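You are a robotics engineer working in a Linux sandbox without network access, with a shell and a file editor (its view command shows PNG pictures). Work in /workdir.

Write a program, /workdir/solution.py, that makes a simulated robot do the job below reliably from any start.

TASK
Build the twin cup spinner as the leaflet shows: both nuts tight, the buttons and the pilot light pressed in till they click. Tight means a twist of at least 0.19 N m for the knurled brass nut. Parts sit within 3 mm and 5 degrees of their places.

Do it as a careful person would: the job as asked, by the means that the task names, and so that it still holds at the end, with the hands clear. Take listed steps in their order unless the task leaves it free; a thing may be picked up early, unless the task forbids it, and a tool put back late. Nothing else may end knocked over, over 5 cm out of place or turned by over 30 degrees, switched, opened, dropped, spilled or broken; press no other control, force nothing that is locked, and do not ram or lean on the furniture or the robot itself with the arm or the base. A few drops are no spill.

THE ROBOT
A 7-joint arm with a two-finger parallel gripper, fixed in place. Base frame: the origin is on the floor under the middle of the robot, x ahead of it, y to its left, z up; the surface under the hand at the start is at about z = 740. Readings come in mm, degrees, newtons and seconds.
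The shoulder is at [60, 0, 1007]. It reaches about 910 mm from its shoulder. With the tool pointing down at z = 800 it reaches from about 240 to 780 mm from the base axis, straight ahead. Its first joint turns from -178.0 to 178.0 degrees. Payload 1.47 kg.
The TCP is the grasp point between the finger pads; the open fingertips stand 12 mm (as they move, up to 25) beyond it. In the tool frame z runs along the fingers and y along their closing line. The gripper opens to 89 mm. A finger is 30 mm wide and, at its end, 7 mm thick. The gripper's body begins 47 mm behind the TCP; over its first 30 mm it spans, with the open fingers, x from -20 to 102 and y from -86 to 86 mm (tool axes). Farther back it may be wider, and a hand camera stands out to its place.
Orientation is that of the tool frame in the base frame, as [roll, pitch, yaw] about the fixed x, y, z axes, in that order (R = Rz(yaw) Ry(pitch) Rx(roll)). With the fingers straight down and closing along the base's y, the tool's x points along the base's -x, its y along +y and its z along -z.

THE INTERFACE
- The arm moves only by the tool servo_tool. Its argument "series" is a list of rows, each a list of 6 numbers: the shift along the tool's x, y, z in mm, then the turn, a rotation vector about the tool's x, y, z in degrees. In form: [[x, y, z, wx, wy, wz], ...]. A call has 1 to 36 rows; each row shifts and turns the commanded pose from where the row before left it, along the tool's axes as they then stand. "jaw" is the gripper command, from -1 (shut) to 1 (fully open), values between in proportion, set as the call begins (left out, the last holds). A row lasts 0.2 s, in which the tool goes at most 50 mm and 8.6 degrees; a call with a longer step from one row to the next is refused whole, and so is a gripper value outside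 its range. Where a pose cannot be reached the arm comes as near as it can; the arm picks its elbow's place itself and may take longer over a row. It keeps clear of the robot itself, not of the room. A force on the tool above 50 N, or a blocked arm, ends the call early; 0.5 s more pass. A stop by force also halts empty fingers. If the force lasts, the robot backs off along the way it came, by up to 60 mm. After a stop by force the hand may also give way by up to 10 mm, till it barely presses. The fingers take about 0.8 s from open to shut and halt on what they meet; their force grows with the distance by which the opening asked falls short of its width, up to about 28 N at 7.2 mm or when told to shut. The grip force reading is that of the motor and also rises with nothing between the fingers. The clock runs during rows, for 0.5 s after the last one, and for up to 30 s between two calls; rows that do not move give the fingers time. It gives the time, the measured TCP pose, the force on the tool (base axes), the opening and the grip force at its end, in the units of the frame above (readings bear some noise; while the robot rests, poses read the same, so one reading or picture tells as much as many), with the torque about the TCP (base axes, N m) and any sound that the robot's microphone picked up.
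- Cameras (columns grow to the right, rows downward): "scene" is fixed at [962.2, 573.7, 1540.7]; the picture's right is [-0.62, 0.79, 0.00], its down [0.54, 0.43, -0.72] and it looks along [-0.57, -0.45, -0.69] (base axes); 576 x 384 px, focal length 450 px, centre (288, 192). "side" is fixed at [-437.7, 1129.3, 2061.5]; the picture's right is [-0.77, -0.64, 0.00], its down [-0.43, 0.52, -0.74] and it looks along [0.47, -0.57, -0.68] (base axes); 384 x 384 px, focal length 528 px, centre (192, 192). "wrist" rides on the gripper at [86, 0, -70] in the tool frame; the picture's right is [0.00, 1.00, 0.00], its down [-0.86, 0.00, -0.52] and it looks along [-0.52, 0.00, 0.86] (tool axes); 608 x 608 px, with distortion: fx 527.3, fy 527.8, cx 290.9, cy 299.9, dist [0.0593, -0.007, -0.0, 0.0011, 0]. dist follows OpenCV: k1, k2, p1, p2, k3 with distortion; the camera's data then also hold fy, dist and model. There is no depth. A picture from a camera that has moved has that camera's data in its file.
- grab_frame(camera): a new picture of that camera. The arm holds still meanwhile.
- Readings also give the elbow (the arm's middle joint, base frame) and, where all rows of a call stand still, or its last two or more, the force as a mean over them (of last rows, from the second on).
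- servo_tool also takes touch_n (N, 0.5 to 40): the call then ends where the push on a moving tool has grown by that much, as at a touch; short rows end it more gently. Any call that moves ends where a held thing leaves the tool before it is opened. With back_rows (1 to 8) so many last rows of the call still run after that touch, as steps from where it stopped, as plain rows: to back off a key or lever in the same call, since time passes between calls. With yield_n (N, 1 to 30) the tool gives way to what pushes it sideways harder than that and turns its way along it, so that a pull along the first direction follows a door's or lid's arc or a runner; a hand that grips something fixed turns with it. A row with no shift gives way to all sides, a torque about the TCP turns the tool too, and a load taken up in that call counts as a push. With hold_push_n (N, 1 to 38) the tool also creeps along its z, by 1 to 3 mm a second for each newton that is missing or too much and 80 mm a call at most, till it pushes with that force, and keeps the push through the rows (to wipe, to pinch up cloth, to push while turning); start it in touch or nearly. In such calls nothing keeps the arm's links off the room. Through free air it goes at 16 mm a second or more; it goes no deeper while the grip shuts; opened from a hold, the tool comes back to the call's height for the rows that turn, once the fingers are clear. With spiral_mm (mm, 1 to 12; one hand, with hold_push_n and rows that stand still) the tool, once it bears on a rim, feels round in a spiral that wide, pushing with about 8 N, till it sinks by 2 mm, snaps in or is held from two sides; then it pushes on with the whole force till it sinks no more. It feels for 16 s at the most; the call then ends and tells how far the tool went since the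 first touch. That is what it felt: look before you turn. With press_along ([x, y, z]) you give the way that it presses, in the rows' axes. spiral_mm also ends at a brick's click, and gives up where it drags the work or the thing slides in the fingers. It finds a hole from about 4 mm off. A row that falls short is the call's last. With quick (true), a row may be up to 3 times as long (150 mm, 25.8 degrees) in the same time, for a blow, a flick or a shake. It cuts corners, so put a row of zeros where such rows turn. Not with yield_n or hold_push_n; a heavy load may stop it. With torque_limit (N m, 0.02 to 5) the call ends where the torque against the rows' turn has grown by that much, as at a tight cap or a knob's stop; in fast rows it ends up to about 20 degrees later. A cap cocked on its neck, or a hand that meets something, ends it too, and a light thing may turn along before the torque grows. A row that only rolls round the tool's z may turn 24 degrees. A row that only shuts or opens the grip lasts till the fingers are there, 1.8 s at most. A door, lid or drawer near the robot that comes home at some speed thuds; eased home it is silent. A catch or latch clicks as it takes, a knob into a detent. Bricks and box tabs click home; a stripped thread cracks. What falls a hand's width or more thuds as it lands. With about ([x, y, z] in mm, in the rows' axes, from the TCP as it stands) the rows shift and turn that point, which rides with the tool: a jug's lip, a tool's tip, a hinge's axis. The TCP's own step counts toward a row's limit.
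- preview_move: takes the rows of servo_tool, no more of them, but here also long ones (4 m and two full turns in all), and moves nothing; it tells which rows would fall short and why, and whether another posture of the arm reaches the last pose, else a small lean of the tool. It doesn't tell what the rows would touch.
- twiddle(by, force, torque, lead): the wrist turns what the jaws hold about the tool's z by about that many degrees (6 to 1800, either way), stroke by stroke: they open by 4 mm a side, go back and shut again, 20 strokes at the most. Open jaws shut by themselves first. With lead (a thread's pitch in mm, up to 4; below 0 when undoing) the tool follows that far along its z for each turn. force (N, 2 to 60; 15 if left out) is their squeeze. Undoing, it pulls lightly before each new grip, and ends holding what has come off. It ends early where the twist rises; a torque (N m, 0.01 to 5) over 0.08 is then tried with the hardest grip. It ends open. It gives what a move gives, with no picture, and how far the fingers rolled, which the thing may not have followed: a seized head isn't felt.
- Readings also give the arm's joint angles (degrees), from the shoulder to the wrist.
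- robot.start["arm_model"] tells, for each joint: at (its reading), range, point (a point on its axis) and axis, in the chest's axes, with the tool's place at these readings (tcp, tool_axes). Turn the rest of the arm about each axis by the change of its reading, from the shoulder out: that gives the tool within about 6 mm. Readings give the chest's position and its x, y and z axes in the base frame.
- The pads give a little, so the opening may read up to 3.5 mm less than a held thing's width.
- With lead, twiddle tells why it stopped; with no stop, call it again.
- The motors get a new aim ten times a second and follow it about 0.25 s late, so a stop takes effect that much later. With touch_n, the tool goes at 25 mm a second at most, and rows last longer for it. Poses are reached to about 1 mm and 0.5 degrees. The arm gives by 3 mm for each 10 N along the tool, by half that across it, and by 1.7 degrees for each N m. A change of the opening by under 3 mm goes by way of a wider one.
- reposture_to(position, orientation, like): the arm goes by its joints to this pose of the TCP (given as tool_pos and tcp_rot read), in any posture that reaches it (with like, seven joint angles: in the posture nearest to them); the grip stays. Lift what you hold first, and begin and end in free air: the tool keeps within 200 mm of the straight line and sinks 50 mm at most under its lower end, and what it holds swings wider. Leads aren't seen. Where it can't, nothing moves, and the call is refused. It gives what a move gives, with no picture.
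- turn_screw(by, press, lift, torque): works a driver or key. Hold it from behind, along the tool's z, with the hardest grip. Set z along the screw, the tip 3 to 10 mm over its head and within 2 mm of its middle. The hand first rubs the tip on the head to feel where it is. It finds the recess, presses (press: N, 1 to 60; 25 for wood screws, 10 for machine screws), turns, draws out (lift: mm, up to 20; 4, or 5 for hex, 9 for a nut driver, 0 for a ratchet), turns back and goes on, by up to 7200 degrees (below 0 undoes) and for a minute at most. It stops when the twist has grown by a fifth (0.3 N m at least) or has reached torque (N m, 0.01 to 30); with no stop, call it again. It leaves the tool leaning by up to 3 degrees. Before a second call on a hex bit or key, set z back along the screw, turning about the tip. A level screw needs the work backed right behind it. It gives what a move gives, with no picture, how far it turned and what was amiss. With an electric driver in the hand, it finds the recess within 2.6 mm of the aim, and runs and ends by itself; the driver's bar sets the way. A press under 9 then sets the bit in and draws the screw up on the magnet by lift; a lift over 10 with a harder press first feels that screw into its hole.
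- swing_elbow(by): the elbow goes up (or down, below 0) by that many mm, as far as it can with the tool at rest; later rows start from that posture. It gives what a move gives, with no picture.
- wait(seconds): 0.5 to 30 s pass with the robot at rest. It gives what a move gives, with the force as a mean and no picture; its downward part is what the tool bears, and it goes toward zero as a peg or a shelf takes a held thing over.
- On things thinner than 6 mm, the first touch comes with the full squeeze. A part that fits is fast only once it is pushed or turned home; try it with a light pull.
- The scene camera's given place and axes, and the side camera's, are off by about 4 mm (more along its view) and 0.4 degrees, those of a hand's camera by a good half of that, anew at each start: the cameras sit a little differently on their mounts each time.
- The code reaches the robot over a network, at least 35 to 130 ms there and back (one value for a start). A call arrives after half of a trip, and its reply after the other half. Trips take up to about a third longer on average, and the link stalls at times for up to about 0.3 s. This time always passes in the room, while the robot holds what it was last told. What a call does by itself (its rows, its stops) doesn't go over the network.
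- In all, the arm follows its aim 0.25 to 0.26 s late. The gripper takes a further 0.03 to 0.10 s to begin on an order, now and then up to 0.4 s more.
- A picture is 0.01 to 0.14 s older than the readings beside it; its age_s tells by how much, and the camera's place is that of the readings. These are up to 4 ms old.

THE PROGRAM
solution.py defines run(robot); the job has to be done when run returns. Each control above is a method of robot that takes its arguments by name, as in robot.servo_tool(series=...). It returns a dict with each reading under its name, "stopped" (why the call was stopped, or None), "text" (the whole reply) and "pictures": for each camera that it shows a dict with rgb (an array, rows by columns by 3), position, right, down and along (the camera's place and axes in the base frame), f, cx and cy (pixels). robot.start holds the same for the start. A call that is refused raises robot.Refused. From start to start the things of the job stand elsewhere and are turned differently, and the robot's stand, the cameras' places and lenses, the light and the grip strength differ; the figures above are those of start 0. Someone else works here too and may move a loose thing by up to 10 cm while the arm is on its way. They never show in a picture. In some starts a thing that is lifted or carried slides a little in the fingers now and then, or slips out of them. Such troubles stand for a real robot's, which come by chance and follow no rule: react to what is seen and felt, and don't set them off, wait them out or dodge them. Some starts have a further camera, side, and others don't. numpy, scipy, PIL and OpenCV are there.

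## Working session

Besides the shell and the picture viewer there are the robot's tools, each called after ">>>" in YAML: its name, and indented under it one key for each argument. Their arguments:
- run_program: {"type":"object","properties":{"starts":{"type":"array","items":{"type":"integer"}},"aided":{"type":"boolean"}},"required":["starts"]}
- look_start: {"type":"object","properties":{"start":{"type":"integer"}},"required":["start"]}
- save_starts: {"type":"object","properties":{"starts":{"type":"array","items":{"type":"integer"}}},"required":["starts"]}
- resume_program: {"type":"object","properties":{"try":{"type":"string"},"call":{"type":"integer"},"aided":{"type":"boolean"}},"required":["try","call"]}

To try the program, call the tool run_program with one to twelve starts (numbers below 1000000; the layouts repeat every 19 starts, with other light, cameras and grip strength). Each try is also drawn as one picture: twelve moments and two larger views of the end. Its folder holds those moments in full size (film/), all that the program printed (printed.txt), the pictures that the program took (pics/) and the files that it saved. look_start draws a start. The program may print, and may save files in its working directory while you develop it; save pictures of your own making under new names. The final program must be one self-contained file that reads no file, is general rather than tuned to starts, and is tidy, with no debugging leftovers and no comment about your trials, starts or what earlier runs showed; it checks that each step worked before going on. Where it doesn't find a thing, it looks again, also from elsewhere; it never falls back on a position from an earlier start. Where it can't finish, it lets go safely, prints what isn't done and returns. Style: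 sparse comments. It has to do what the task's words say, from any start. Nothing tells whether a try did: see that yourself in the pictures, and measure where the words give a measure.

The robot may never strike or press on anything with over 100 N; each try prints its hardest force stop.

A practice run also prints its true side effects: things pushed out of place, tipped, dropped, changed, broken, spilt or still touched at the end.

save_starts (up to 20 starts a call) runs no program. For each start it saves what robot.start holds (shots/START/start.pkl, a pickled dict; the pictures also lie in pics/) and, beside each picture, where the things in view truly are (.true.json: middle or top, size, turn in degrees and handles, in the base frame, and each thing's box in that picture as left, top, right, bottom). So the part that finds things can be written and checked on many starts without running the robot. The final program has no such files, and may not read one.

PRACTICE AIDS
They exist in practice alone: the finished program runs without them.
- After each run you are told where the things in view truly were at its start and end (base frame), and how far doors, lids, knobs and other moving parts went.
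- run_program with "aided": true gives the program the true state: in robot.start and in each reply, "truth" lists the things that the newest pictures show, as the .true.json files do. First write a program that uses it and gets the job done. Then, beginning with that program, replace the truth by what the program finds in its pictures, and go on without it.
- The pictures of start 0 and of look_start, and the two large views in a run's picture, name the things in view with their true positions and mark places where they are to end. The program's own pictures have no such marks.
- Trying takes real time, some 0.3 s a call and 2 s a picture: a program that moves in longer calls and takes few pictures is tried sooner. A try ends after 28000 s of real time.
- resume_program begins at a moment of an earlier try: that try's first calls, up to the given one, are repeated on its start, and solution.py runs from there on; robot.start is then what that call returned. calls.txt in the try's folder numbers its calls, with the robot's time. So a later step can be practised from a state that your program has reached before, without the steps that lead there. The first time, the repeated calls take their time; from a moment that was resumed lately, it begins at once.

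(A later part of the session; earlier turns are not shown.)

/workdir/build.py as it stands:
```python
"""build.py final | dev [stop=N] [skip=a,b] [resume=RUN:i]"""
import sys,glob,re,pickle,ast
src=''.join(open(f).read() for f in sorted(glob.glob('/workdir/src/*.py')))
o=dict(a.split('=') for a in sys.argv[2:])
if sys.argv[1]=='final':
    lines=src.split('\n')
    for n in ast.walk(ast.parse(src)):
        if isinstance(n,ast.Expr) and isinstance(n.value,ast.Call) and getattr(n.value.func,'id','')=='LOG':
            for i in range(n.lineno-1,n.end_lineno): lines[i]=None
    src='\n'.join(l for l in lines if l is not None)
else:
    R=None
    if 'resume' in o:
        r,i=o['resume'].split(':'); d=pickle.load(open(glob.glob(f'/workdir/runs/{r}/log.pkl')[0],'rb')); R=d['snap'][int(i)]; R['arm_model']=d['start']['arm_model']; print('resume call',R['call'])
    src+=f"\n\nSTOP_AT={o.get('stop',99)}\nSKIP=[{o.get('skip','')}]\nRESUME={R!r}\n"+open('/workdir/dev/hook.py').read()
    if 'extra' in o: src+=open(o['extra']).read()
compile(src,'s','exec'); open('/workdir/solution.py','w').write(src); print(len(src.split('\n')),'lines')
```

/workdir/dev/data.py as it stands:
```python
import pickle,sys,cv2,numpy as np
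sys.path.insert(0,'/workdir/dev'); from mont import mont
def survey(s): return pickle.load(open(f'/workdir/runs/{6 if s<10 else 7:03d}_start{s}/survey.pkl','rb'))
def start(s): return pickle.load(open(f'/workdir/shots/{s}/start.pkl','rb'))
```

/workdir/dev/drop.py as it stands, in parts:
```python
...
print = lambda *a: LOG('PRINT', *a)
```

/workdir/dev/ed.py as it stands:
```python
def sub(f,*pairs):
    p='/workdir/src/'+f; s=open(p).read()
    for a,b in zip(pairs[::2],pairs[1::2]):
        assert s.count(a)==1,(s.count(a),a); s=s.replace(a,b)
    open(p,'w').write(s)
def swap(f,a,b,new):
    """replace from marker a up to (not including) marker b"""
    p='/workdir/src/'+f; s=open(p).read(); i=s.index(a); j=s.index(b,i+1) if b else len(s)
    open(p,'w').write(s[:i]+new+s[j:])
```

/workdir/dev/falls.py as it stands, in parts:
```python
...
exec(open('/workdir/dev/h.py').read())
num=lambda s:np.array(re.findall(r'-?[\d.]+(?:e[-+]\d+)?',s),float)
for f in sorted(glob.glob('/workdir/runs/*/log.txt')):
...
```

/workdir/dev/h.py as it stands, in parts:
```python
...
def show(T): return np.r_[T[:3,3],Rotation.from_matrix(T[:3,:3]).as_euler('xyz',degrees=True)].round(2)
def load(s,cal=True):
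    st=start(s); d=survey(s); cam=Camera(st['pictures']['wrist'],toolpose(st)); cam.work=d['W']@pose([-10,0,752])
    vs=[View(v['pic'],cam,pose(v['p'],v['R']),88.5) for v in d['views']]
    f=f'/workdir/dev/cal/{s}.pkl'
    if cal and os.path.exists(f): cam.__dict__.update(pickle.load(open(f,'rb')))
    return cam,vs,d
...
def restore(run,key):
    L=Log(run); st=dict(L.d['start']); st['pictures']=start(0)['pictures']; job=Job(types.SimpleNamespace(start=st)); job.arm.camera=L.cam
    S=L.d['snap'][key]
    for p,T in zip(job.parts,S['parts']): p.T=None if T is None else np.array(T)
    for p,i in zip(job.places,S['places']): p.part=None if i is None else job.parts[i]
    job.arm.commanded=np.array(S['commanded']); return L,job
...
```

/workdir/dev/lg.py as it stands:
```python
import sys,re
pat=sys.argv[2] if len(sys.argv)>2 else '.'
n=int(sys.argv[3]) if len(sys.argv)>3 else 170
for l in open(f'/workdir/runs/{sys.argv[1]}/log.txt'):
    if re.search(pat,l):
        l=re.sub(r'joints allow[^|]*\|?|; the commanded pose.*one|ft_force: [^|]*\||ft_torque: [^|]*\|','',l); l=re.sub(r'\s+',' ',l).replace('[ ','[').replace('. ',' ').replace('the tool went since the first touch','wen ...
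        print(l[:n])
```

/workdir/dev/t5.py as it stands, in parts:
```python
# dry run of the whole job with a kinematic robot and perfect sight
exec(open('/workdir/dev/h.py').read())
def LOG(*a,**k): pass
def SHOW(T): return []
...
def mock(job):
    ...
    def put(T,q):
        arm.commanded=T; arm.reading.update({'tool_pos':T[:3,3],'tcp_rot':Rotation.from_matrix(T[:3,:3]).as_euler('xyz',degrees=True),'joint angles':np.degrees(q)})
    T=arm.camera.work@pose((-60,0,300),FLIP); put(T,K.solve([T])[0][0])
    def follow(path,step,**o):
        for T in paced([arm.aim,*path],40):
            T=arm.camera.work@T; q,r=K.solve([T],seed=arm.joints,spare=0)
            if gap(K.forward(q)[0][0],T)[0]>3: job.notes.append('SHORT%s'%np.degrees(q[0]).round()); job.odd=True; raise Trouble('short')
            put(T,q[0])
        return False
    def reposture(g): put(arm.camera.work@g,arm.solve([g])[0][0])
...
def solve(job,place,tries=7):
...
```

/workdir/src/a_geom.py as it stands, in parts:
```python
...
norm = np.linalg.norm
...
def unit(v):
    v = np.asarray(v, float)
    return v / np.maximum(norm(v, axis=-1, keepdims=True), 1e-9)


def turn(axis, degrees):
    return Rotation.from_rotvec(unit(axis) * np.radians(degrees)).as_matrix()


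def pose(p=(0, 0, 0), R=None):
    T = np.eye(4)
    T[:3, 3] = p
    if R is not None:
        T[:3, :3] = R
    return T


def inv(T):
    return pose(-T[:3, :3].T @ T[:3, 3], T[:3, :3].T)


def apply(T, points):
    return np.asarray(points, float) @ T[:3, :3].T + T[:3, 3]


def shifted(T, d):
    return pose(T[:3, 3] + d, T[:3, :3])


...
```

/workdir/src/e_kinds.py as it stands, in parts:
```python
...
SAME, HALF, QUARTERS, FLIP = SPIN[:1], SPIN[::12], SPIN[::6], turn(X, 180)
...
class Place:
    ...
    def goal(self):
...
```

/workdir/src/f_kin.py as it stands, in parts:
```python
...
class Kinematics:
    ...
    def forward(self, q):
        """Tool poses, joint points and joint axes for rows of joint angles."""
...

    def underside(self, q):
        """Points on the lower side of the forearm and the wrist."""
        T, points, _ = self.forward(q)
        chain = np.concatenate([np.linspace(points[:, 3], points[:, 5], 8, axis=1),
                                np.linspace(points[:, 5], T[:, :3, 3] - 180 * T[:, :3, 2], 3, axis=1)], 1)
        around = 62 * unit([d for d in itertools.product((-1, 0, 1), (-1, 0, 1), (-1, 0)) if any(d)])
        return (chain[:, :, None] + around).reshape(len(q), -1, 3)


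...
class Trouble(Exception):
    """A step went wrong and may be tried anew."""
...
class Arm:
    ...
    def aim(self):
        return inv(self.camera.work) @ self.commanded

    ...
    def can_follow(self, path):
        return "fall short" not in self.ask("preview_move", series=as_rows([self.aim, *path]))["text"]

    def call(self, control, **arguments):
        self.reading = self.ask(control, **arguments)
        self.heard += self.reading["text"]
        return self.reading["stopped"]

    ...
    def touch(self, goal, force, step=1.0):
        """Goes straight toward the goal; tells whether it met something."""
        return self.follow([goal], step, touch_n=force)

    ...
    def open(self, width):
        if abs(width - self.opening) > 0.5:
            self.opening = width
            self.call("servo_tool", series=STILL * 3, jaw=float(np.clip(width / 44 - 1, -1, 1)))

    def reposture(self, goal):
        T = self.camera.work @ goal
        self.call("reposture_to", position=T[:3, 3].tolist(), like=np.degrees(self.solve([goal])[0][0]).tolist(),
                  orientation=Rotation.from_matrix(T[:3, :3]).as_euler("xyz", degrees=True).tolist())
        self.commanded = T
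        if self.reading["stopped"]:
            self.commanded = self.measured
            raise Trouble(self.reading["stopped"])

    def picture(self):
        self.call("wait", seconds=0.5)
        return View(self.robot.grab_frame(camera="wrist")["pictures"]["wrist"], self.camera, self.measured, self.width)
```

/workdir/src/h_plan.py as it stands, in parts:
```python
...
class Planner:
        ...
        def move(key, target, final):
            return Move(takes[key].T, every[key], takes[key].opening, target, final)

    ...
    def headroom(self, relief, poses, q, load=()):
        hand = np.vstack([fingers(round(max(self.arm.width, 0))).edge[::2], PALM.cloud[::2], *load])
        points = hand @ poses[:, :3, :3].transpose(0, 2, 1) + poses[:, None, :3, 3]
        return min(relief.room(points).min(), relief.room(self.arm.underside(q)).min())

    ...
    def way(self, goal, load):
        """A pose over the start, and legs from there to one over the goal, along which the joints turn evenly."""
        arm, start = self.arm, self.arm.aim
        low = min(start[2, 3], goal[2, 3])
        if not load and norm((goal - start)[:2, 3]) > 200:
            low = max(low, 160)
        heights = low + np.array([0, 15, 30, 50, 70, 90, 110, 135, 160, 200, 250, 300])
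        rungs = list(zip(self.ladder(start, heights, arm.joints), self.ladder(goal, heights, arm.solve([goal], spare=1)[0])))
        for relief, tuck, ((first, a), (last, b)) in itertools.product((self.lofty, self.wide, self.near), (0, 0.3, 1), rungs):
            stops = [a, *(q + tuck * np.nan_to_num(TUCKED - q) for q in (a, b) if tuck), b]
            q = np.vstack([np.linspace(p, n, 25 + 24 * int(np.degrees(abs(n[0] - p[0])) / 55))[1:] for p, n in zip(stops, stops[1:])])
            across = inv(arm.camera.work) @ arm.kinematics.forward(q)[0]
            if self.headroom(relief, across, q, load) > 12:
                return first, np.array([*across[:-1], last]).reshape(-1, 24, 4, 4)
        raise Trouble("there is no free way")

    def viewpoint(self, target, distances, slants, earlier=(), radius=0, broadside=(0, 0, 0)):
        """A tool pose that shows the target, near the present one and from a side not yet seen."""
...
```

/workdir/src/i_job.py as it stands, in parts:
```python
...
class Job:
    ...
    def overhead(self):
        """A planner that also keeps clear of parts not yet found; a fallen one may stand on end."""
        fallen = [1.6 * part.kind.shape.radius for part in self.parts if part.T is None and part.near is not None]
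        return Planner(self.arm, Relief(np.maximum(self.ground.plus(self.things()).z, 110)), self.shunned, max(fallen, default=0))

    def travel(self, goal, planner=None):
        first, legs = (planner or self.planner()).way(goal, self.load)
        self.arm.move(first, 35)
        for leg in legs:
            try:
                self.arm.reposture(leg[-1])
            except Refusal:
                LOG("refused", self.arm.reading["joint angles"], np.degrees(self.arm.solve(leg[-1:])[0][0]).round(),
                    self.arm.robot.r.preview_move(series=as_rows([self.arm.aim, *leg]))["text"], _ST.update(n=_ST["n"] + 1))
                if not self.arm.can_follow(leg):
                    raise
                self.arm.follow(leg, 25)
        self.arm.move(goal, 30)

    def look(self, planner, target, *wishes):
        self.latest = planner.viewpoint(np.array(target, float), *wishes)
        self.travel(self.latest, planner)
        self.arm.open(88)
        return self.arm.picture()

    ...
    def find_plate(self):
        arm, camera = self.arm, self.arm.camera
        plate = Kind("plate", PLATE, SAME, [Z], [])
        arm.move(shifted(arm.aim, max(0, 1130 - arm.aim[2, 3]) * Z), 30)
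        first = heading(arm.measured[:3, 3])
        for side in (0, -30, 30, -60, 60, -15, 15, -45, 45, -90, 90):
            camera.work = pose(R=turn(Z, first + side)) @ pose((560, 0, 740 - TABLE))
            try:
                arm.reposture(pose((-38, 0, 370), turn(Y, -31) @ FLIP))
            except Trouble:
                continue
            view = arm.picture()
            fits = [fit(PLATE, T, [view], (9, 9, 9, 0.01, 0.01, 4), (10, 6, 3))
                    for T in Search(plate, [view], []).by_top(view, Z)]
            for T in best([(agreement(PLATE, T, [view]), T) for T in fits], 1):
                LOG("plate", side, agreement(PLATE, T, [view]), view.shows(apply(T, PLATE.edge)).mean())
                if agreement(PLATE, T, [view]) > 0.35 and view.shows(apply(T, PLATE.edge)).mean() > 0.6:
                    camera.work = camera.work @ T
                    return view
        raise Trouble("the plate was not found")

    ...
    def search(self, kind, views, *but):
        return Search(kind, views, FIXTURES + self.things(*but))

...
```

```bash
cd /workdir && export OMP_NUM_THREADS=1 OPENBLAS_NUM_THREADS=1 && cat > dev/t33.py <<'E'
import re,sys
exec(open('/workdir/dev/h.py').read())
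num=lambda s:np.array(re.findall(r'-?[\d.]+(?:e[-+]\d+)?',s),float)
for f in sorted(glob.glob('/workdir/runs/0[2-9]*/log.txt')):
    if int(f.split('/')[-2][:3])<int(sys.argv[1]): continue
    ls=[l for l in open(f,errors='ignore') if '] refused' in l]
    if not ls: continue
    K=Kinematics(pickle.load(open(f.replace('.txt','.pkl'),'rb'))['start']); seen=set()
    for l in ls:
        m=re.search(r'refused \[(.*?)\] \[(.*?)\] (.*)',l); a,b=num(m[1]),num(m[2])
        if tuple(b) in seen: continue
        seen.add(tuple(b))
        p=K.forward(np.radians(np.linspace(a,b,30)))[0][:,:3,3]; d=unit(p[-1]-p[0])
        print(f.split('/')[-2],l.split(']')[0],a.round(),b,'sink %.0f dev %.0f'%(min(p[0,2],p[-1,2])-p[:,2].min(),norm(np.cross(p-p[0],d),axis=1).max()),p[-1].round(),m[3][:110])
E
python3 dev/t33.py 20 | tr -s ' ' | cut -c1-260; python3 dev/lg.py 022_start64 '.' 200 | grep -B7 -A3 'TROUBLE repos' | cut -c1-250
```

```text
020_start40 [656|2226s [ 92. -46. 3. 152. -23. 75. 119.] [128. -61. 0. 168. -50. 76. 100.] sink 0 dev 5 [ 67. 266. 994.] would fall short: row 15, 17, 20, 22, 23 (row 15: the arm would meet the robot's body; short by 3.0 mm and 3.0
020_start40 [1453|3549s [ 88. -51. 3. 154. -21. 80. 120.] [128. -65. 0. 168. -48. 85. 104.] sink 3 dev 6 [ 98. 241. 999.] would fall short: row 20, 23 (row 20: the arm would meet the robot's body; short by 3.0 mm and 3.0 degrees; no
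020_start40 [1594|3727s [106. 30. -1. 89. -53. 68. 109.] [119. 23. -2. 98. -53. 67. 112.] sink 0 dev 4 [-63. 587. 961.] every row is in reach None 
020_start40 [1600|3730s [113. 23. 5. 98. -55. 69. 113.] [124. 30. -1. 85. -39. 94. 130.] sink 1 dev 4 [-83. 510. 960.] every row is in reach None 
020_start41 [399|1542s [ 77. 57. 4. 64. 19. 35. -59.] [ 93. 23. -4. 124. -113. 40. 146.] sink 28 dev 33 [164. 576. 836.] every row is in reach None 
020_start50 [117|542s [ 85. 20. 5. 96. -33. 48. -111.] [37. 18. 1. 95. 31. 74. 73.] sink 28 dev 34 [420. 422. 982.] every row is in reach None 
020_start55 [385|1382s [ 94. 6. 3. 133. -16. 30. -134.] [124. 21. -2. 133. -83. 59. 150.] sink 10 dev 36 [-27. 464. 808.] every row is in reach None 
021_start39 [488|1407s [ 47. -3. -2. 146. -24. 29. -111.] [ 58. 38. -2. 98. -50. 85. 140.] sink 15 dev 17 [477. 290. 841.] every row is in reach None 
021_start42 [802|1764s [102. 23. 1. 102. 11. 44. 140.] [123. 18. -1. 90. -32. 67. 88.] sink 0 dev 18 [-168. 561. 1027.] every row is in reach None 
021_start45 [354|1046s [ 68. -13. -3. 141. -22. 62. -171.] [ 94. 43. -1. 76. -36. 108. 142.] sink 0 dev 34 [186. 479. 908.] every row is in reach None 
022_start58 [442|1374s [ 51. -3. -5. 146. -24. 30. -109.] [ 58. 37. -2. 98. -50. 84. 140.] sink 14 dev 15 [480. 297. 847.] every row is in reach None 
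022_start60 [397|1085s [ 80. 19. 2. 116. -16. 33. -134.] [101. 51. -2. 75. -50. 89. 131.] sink 26 dev 30 [156. 580. 842.] every row is in reach None 
022_start60 [623|1537s [ 76. 26. 6. 102. 24. 28. -64.] [101. 46. -2. 74. -51. 93. 127.] sink 70 dev 90 [161. 584. 906.] every row is in reach None 
022_start61 [624|2190s [80. 38. -0. 54. 0. 88. 83.] [118. 19. -2. 99. -51. 71. 111.] sink 0 dev 13 [-39. 571. 989.] every row is in reach None 
022_start62 [799|2018s [-33. -45. -2. 168. 59. 47. -99.] [ -65. -51. -0. 177. 62. 50. -106.] sink 0 dev 8 [ 284. -188. 913.] every row is in reach None 
022_start64 [397|1301s [ 85. -6. 1. 158. -16. 57. 130.] [123. 15. -1. 151. -56. 73. 167.] sink 4 dev 8 [103. 267. 794.] would fall short: row 24 (row 24: the arm would meet the robot's body; short by 6.0 mm and 3.0 degrees; anothe
022_start64 [438|1348s [ 71. -11. -5. 140. -27. 62. -170.] [ 94. 43. -1. 76. -37. 109. 142.] sink 0 dev 36 [190. 476. 913.] every row is in reach None 
022_start67 [396|1120s [ 83. 31. -5. 102. -36. 22. 0.] [ 68. 8. 1. 137. 120. 36. -146.] sink 30 dev 33 [181. 518. 878.] every row is in reach None 
[371|1272s] !! twiddle mean force: [-0.02, 0.09, -0.07] | width: 37.6 | fingers rolled: 17.0 | strokes: 2 | stopped: the twist at the wrist rose to the torque asked for 
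[371|1272s] twiddle [83.58 123.83 134.83] -1.10 mean force: [-0.02, 0.09, -0.07] | width: 37.6 | fingers rolled: 17.0 | strokes: 2 | stopped: the twist at the wrist rose to the torque asked for 
[387|1289s] board [0 0.1 0 -0 -0 0 ] 0.66 0.66 
[387|1289s] placed nut [-0.15 0 -0.2 ] [0.25 0.81] 0.77 [73, 74, 75, 76] 
[387|1289s] ==== place 6 nut robot time 776.90 [52.3, 11.9, 0.2, 96.1, -0.1, 72.0, -27.1] 
[394|1299s] inspect nut [-209.8 95.6 -0.7 -0.7 -53.9 11.9] 0.66 5.56 [77, 78] 
[397|1301s] refused [85.1, -6.5, 1.3, 157.9, -16.5, 57.2, 129.5] [123 15 -1 151 -56 73 167.] would fall short: row 24 (row 24: the arm would meet the robot's body; short by 6.0 mm and 3.0 degrees; ano
[398|1301s] TROUBLE reposture_to was refused: it found no way there; nothing moved 
[416|1319s] board [-0.1 0.1 0 -0 -0 0 ] 0.75 0.74 
[416|1319s] ==== place 6 nut robot time 815.30 [32.6, -1.0, 1.5, 115.9, 16.0, 60.2, -73.9] 
[423|1328s] inspect nut [-209.6 95.9 -0.5 3.5 -53.8 7.2] 0.65 7.43 [83, 84] 
```

```bash
cd /workdir && python3 dev/lg.py 022_start65 '.' 200 | grep -B8 -A10 'TROUBLE the' | cut -c1-170;  python3 dev/lg.py 022_start62 '.' 200 | grep -B14 -A12 'TROUBLE the fing' | grep -v audit | cut -c1-170; grep -a '] absent' runs/022*/log.txt | tr -s ' '| cut -c1-120
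```

```text
[562|1750s] ==== place 9 button robot time 1189.40 [26.5, 11.5, -0.9, 108.4, 0.1, 60.3, -0.1] 
[570|1758s] inspect button [15 483.9 -0.5 1.7 -63.8 133.1] 0.60 99.00 [95, 96] 
[570|1760s] plan button False [17.5 476 20.3 -167.3 3.1 -38 ] [-18 303.8 26.8 180 -60 -60 ] 21 39.00 5.00 
[574|1766s] pregrasp [-0.1 0.1 -0 0 -0 0 ] 0.69 [97] 
[576|1769s] closed 21.80 21 [0.6 0.2 0.7 0.1 0.1 0.1] [-0.5, -0.5, 0.4] 
[579|1774s] inhand [-0 -2.1 -0 ] [0.22 -0.03 -0.29] 0.64 21.80 [98] 
[579|1774s] inland [-37.49 -115.95] 
[585|1785s] inhand [-0.1 -1.9 -0.1] [-0.04 0.1 -0.06] 0.73 21.80 [99] 
[586|1789s] TROUBLE the button met something on its way 
[600|1810s] inspect button [19.6 481.2 -0.7 179.9 -90 -45.2] 0.61 99.00 [100, 101] 
[613|1826s] board [-0 0 0 -0 -0 0.] 0.74 0.74 
[613|1827s] ==== place 9 button robot time 1277.60 [37.3, -43.1, 1.8, 167.3, -60.4, 45.9, 100.2] 
[620|1836s] inspect button [19.6 481.4 -0.8 -0.1 -90 134.2] 0.60 99.00 [106, 107] 
[620|1840s] plan button False [23.4 468.6 22.2 159.2 -43.1 148.6] [9.9 290 30.2 180 30 -0 ] 21 39.00 134 
[624|1846s] pregrasp [0 -0 -0 -0.1 0 -0 ] 0.52 [108] 
[626|1849s] closed 21.80 21 [0.8 -0.6 -0.1 0 -0.2 -0 ] [0.0, 0.7, 0.8] 
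[629|1855s] inhand [0 0.4 -0 ] [0.04 -0.06 0.24] 0.45 21.80 [109] 
[629|1855s] inland [-43.4 -108.63] 
[633|1865s] inhand [-0 0.5 0 ] [-0.11 -0.01 0.33] 0.49 21.80 [110] 
[1033|2314s] board [-0 -0.2 0 -0 -0 -0 ] 0.60 0.59 
[1033|2315s] ==== place 19 foam arm robot time 1895.30 [-0.1, -3.6, 1.2, 116.8, 0.1, 67.0, -55.0] 
[1039|2325s] inspect foam arm [-16.1 -285.4 19.7 -47 -80.4 139 ] 0.72 99.00 [204, 205] 
[1039|2326s] plan foam arm True [-19.3 -245.8 32.3 173 6.5 91.6] [-42.2 21.6 81.1 180 0 90 ] 21.80 31.80 0.00 
[1043|2332s] pregrasp [0.3 0.4 0.1 0 -0.1 0 ] 0.54 [206] 
[1044|2335s] TROUBLE the fingers met something beside the foam arm 
[1061|2355s] board [0.1 0.1 0 -0 0 0 ] 0.59 0.59 
[1061|2357s] ==== place 19 foam arm robot time 1944.10 [-45.1, -10.2, 0.4, 138.0, 49.7, 72.8, -125.4] 
[1067|2364s] inspect foam arm [-16.1 -285.5 19 83.4 -4.2 2.2] 0.64 8.81 [211, 212] 
runs/022_start60/log.txt:[469|1176s] absent nut [129.8 429.4 -2.5 1. -32.7 -92.9] 
```

```bash
cd /workdir && export OMP_NUM_THREADS=1 OPENBLAS_NUM_THREADS=1 && cp -r src dev/src_bak_022 && cat > /tmp/e.py <<'E'
exec(open('/workdir/dev/ed.py').read())
swap('f_kin.py','    def reposture(self, goal):','    def picture(self):','''    def reposture(self, q):
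        T = self.kinematics.forward(q[None])[0][0]
        self.call("reposture_to", position=T[:3, 3].tolist(), like=np.degrees(q).tolist(),
                  orientation=Rotation.from_matrix(T[:3, :3]).as_euler("xyz", degrees=True).tolist())
        self.commanded = T
        if self.reading["stopped"]:
            self.commanded = self.measured
            raise Trouble(self.reading["stopped"])

    def pursue(self, leg):
        """Goes through rows of joint angles: at once, else by halves, and at last by the tool's path."""
        try:
            self.reposture(leg[-1])
        except Refusal:
            LOG("refused", self.reading["joint angles"], np.degrees(leg[-1]).round(), len(leg))
            if not self.can_follow(self.poses(leg)):
                raise
            if len(leg) <= 3:
                return self.follow(self.poses(leg), 25)
            for half in np.array_split(leg, 2):
                self.pursue(half)

''')
sub('f_kin.py','''    def underside(self, q):
        return apply(inv''','''    def poses(self, q):
        return inv(self.camera.work) @ self.kinematics.forward(q)[0]

    def underside(self, q):
        return apply(inv''')
sub('h_plan.py','''        """A pose over the start, and legs from there to one over the goal, along which the joints turn evenly."""''',
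'''        """A pose over the start, and legs of evenly turning joint angles from there to one over the goal."""''',
'''            across = inv(arm.camera.work) @ arm.kinematics.forward(q)[0]
            if self.headroom(relief, across, q, load) > 12:
                return first, np.array([*across[:-1], last]).reshape(-1, 24, 4, 4)
''','''            if self.headroom(relief, arm.poses(q), q, load) > 12:
                return first, q.reshape(-1, 24, 7)
''','((first, a), (last, b)) in','((first, a), (_, b)) in')
swap('i_job.py','    def travel(self','    def look(self','''    def withdraw(self):
        """Feels its way up and toward the middle of the arm's reach."""
        arm = self.arm
        outward = (arm.aim[:3, 3] - arm.shoulder) * (1, 1, 0)
        shift = np.clip(500 - norm(outward), -130, 130) * unit(outward) + max(0, 300 - arm.aim[2, 3]) * Z
        LOG("withdraw", SHOW(arm.aim), arm.reading["joint angles"])
        arm.touch(shifted(arm.aim, shift), 8, 5)

    def travel(self, goal, planner=None):
        planner = planner or self.planner()
        try:
            first, legs = planner.way(goal, self.load)
        except Trouble:
            self.withdraw()
            first, legs = planner.way(goal, self.load)
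        self.arm.move(first, 35)
        for leg in legs:
            self.arm.pursue(leg)
        self.arm.move(goal, 30)

''')
sub('i_job.py',"arm.reposture(pose((-38, 0, 370), turn(Y, -31) @ FLIP))","arm.reposture(arm.solve([pose((-38, 0, 370), turn(Y, -31) @ FLIP)])[0][0])")
E
python3 /tmp/e.py; sed -i 's/def reposture(g): put(.*/def reposture(q): put(K.forward(q[None])[0][0],q)/' dev/t5.py; grep -n "reposture" dev/drop.py dev/t11.py | cut -c1-200
cat > dev/t34.py <<'E'
exec(open('/workdir/dev/h.py').read())
for run,key,qs in (('022_start67',105,[[-15.0, 79.6, 78.6, 150.3, 29.3, -31.5, -112.3],[-26.7, 73.5, 83.9, 157.5, 34.2, -25.8, -113.1]]),('022_start60',106,[[81.1, 72.0, 3.2, 36.5, -2.2, 54.9, -39.3]])):
  L,job=restore(run,key); arm=job.arm; K=arm.kinematics; arm.reading=dict(arm.reading)
  def put(q):
    T=K.forward(q[None])[0][0]; arm.commanded=T; arm.reading.update({'tool_pos':T[:3,3],'tcp_rot':Rotation.from_matrix(T[:3,:3]).as_euler('xyz',degrees=True),'joint angles':np.degrees(q)})
  for q in qs:
    put(np.radians(q))
    for k in range(2):
        for P in (job.planner(),job.overhead()):
            try: f,legs=P.way(P.viewpoint(np.array([-100.,290,10]),(250,300),(10,24)),[]); print(run,k,show(arm.aim),np.degrees(arm.joints).round(),'ok',legs.shape,f[2,3])
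            except Trouble as e: print(run,k,show(arm.aim),e)
        outward = (arm.aim[:3, 3] - arm.shoulder) * (1, 1, 0)
        shift = np.clip(500 - norm(outward), -130, 130) * unit(outward) + max(0, 300 - arm.aim[2, 3]) * Z
        a=arm.aim
        for s in np.linspace(0,1,20): put(arm.solve([shifted(a,s*shift)],seed=arm.joints,spare=0)[0][0])
E
python3 dev/t34.py
```

```text
022_start67 0 [-169.09  249.29   56.92 -179.96  -60.08   59.87] there is no free way
022_start67 0 [-169.09  249.29   56.92 -179.96  -60.08   59.87] there is no free way
022_start67 1 [-162.06  253.25  300.   -179.96  -60.08   59.87] [-48.  41. 121. 148.  17.   4. -58.] ok (2, 24, 7) 300.0002338185643
022_start67 1 [-162.06  253.25  300.   -179.96  -60.08   59.87] [-48.  41. 121. 148.  17.   4. -58.] ok (3, 24, 7) 300.0002338185643
022_start67 0 [-192.36  211.75   81.82 -179.91  -60.03   59.89] there is no free way
022_start67 0 [-192.36  211.75   81.82 -179.91  -60.03   59.89] there is no free way
022_start67 1 [-151.03  232.56  300.   -179.91  -60.03   59.89] [-50.  41. 120. 146.  21.   7. -64.] ok (2, 24, 7) 300.00045224317273
022_start67 1 [-151.03  232.56  300.   -179.91  -60.03   59.89] [-50.  41. 120. 146.  21.   7. -64.] ok (3, 24, 7) 300.00045224317273
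022_start60 0 [127.86 436.6   45.9  170.03 -13.43  78.1 ] [ 81.  72.   3.  36.  -2.  55. -39.] ok (1, 24, 7) 45.895521484512415
022_start60 0 [127.86 436.6   45.9  170.03 -13.43  78.1 ] there is no free way
022_start60 1 [ 24.63 357.58 300.   170.03 -13.43  78.1 ] [ 79.  23.   3.  78.  -0.  62. -39.] ok (1, 24, 7) 299.9994121682579
022_start60 1 [ 24.63 357.58 300.   170.03 -13.43  78.1 ] [ 79.  23.   3.  78.  -0.  62. -39.] ok (1, 24, 7) 299.9994121682579
```

```bash
cd /workdir && export OMP_NUM_THREADS=1 OPENBLAS_NUM_THREADS=1 && timeout 400 python3 dev/t5.py 10 3 | tail | cut -c1-250; cat dev/drop.py; python3 build.py dev
```

```text
10
   motor [188 299  14] tilt 0: hood(-130,535 w53+18 c0 lean 0>0 up 0) motor(30,255 w27+10 c130 lean 30>30 up 0) motor(F w46+18 c16 lean 15>15 up 0) 9s
   nut [ 93 430  -1] tilt 50: nut(-140,300 w25+18 c135 lean 26>60 up 0) nut(F w25+18 c0 lean 0>0 up 0) 5s
3
   nut [152 314   0] tilt 89: nut(-10,290 w25+10 c15 lean 21>15 up 90) nut(-10,290 w25+18 c15 lean 15>60 up 15) nut(F w25+18 c0 lean 0>0 up 0) 9s
hood [79.8  69.84]; motor [88.73 18.53]; spacer tube [10.11 10.11]; nut [80.67  5.54]; pilot light [88.19 40.46]; button [89.55 31.26]; roller post [70.04 41.99]; roller [13.8  0. ]; drip pan [91.41 30.93]; foam arm [75.05 74.12]; 46

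# ---- dev: let go of one part of each kind on the way
import random
_RNG, _DROPPED, _travel, _b2 = random.Random(), set(), Job.travel, Job.build
def _t(self, goal, planner=None):
    arm = self.arm
    if self.held and self.held.kind.name not in _DROPPED and _RNG.random() < (0.35 if self.held.kind is hood else 0.6):
        _DROPPED.add(self.held.kind.name)
        first, legs = self.planner().way(goal, [apply(self.grasp, self.held.kind.shape.cloud[::2])])
        u = _RNG.uniform(-0.8, 0.8)
        arm.move(between(arm.aim, first, min(1, max(0.01, 1 + u / 0.6))), 35)
        if u > 0.05: arm.follow(legs.reshape(-1, 4, 4)[:1 + int(u * 24 * len(legs))], 30)
        LOG('DROP', self.held.kind.name, SHOW(arm.tool @ self.grasp))
        try: arm.open(min(88, arm.width + 5))
        finally: arm.call('wait', seconds=0.5); arm.open(0)
        raise Trouble('dropped')
    return _travel(self, goal, planner)
Job.travel = _t
def _b3(self, place):
    if 'seeded' not in _ST: _ST['seeded'] = _RNG.seed(str(self.arm.robot.start['tool_pos']) + str(self.arm.robot.start['ft_force']))
    if place.tries > 9 or _ST.get('lost', 0) > 1:
        LOG('SKIPPED', place.kind.name); _ST['lost'] = 0
        place.part = min((p for p in self.loose if p.kind is place.kind), key=lambda p: 1e4 if p.T is None else gap(p.T, place.T)[0]); place.kind = Kind('skipped', PLATE, SAME, [Z], [])
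        for p in self.places:
            if p.host is place: p.host = None; p.tries = 9
        return
    try: return _b2(self, place)
    except Trouble as e:
        _ST['lost'] = _ST.get('lost', 0) + 1 if 'not found' in str(e) or 'no way to take' in str(e) else 0
        raise
Job.build = _b3
print = lambda *a: LOG('PRINT', *a)
2085 lines
```

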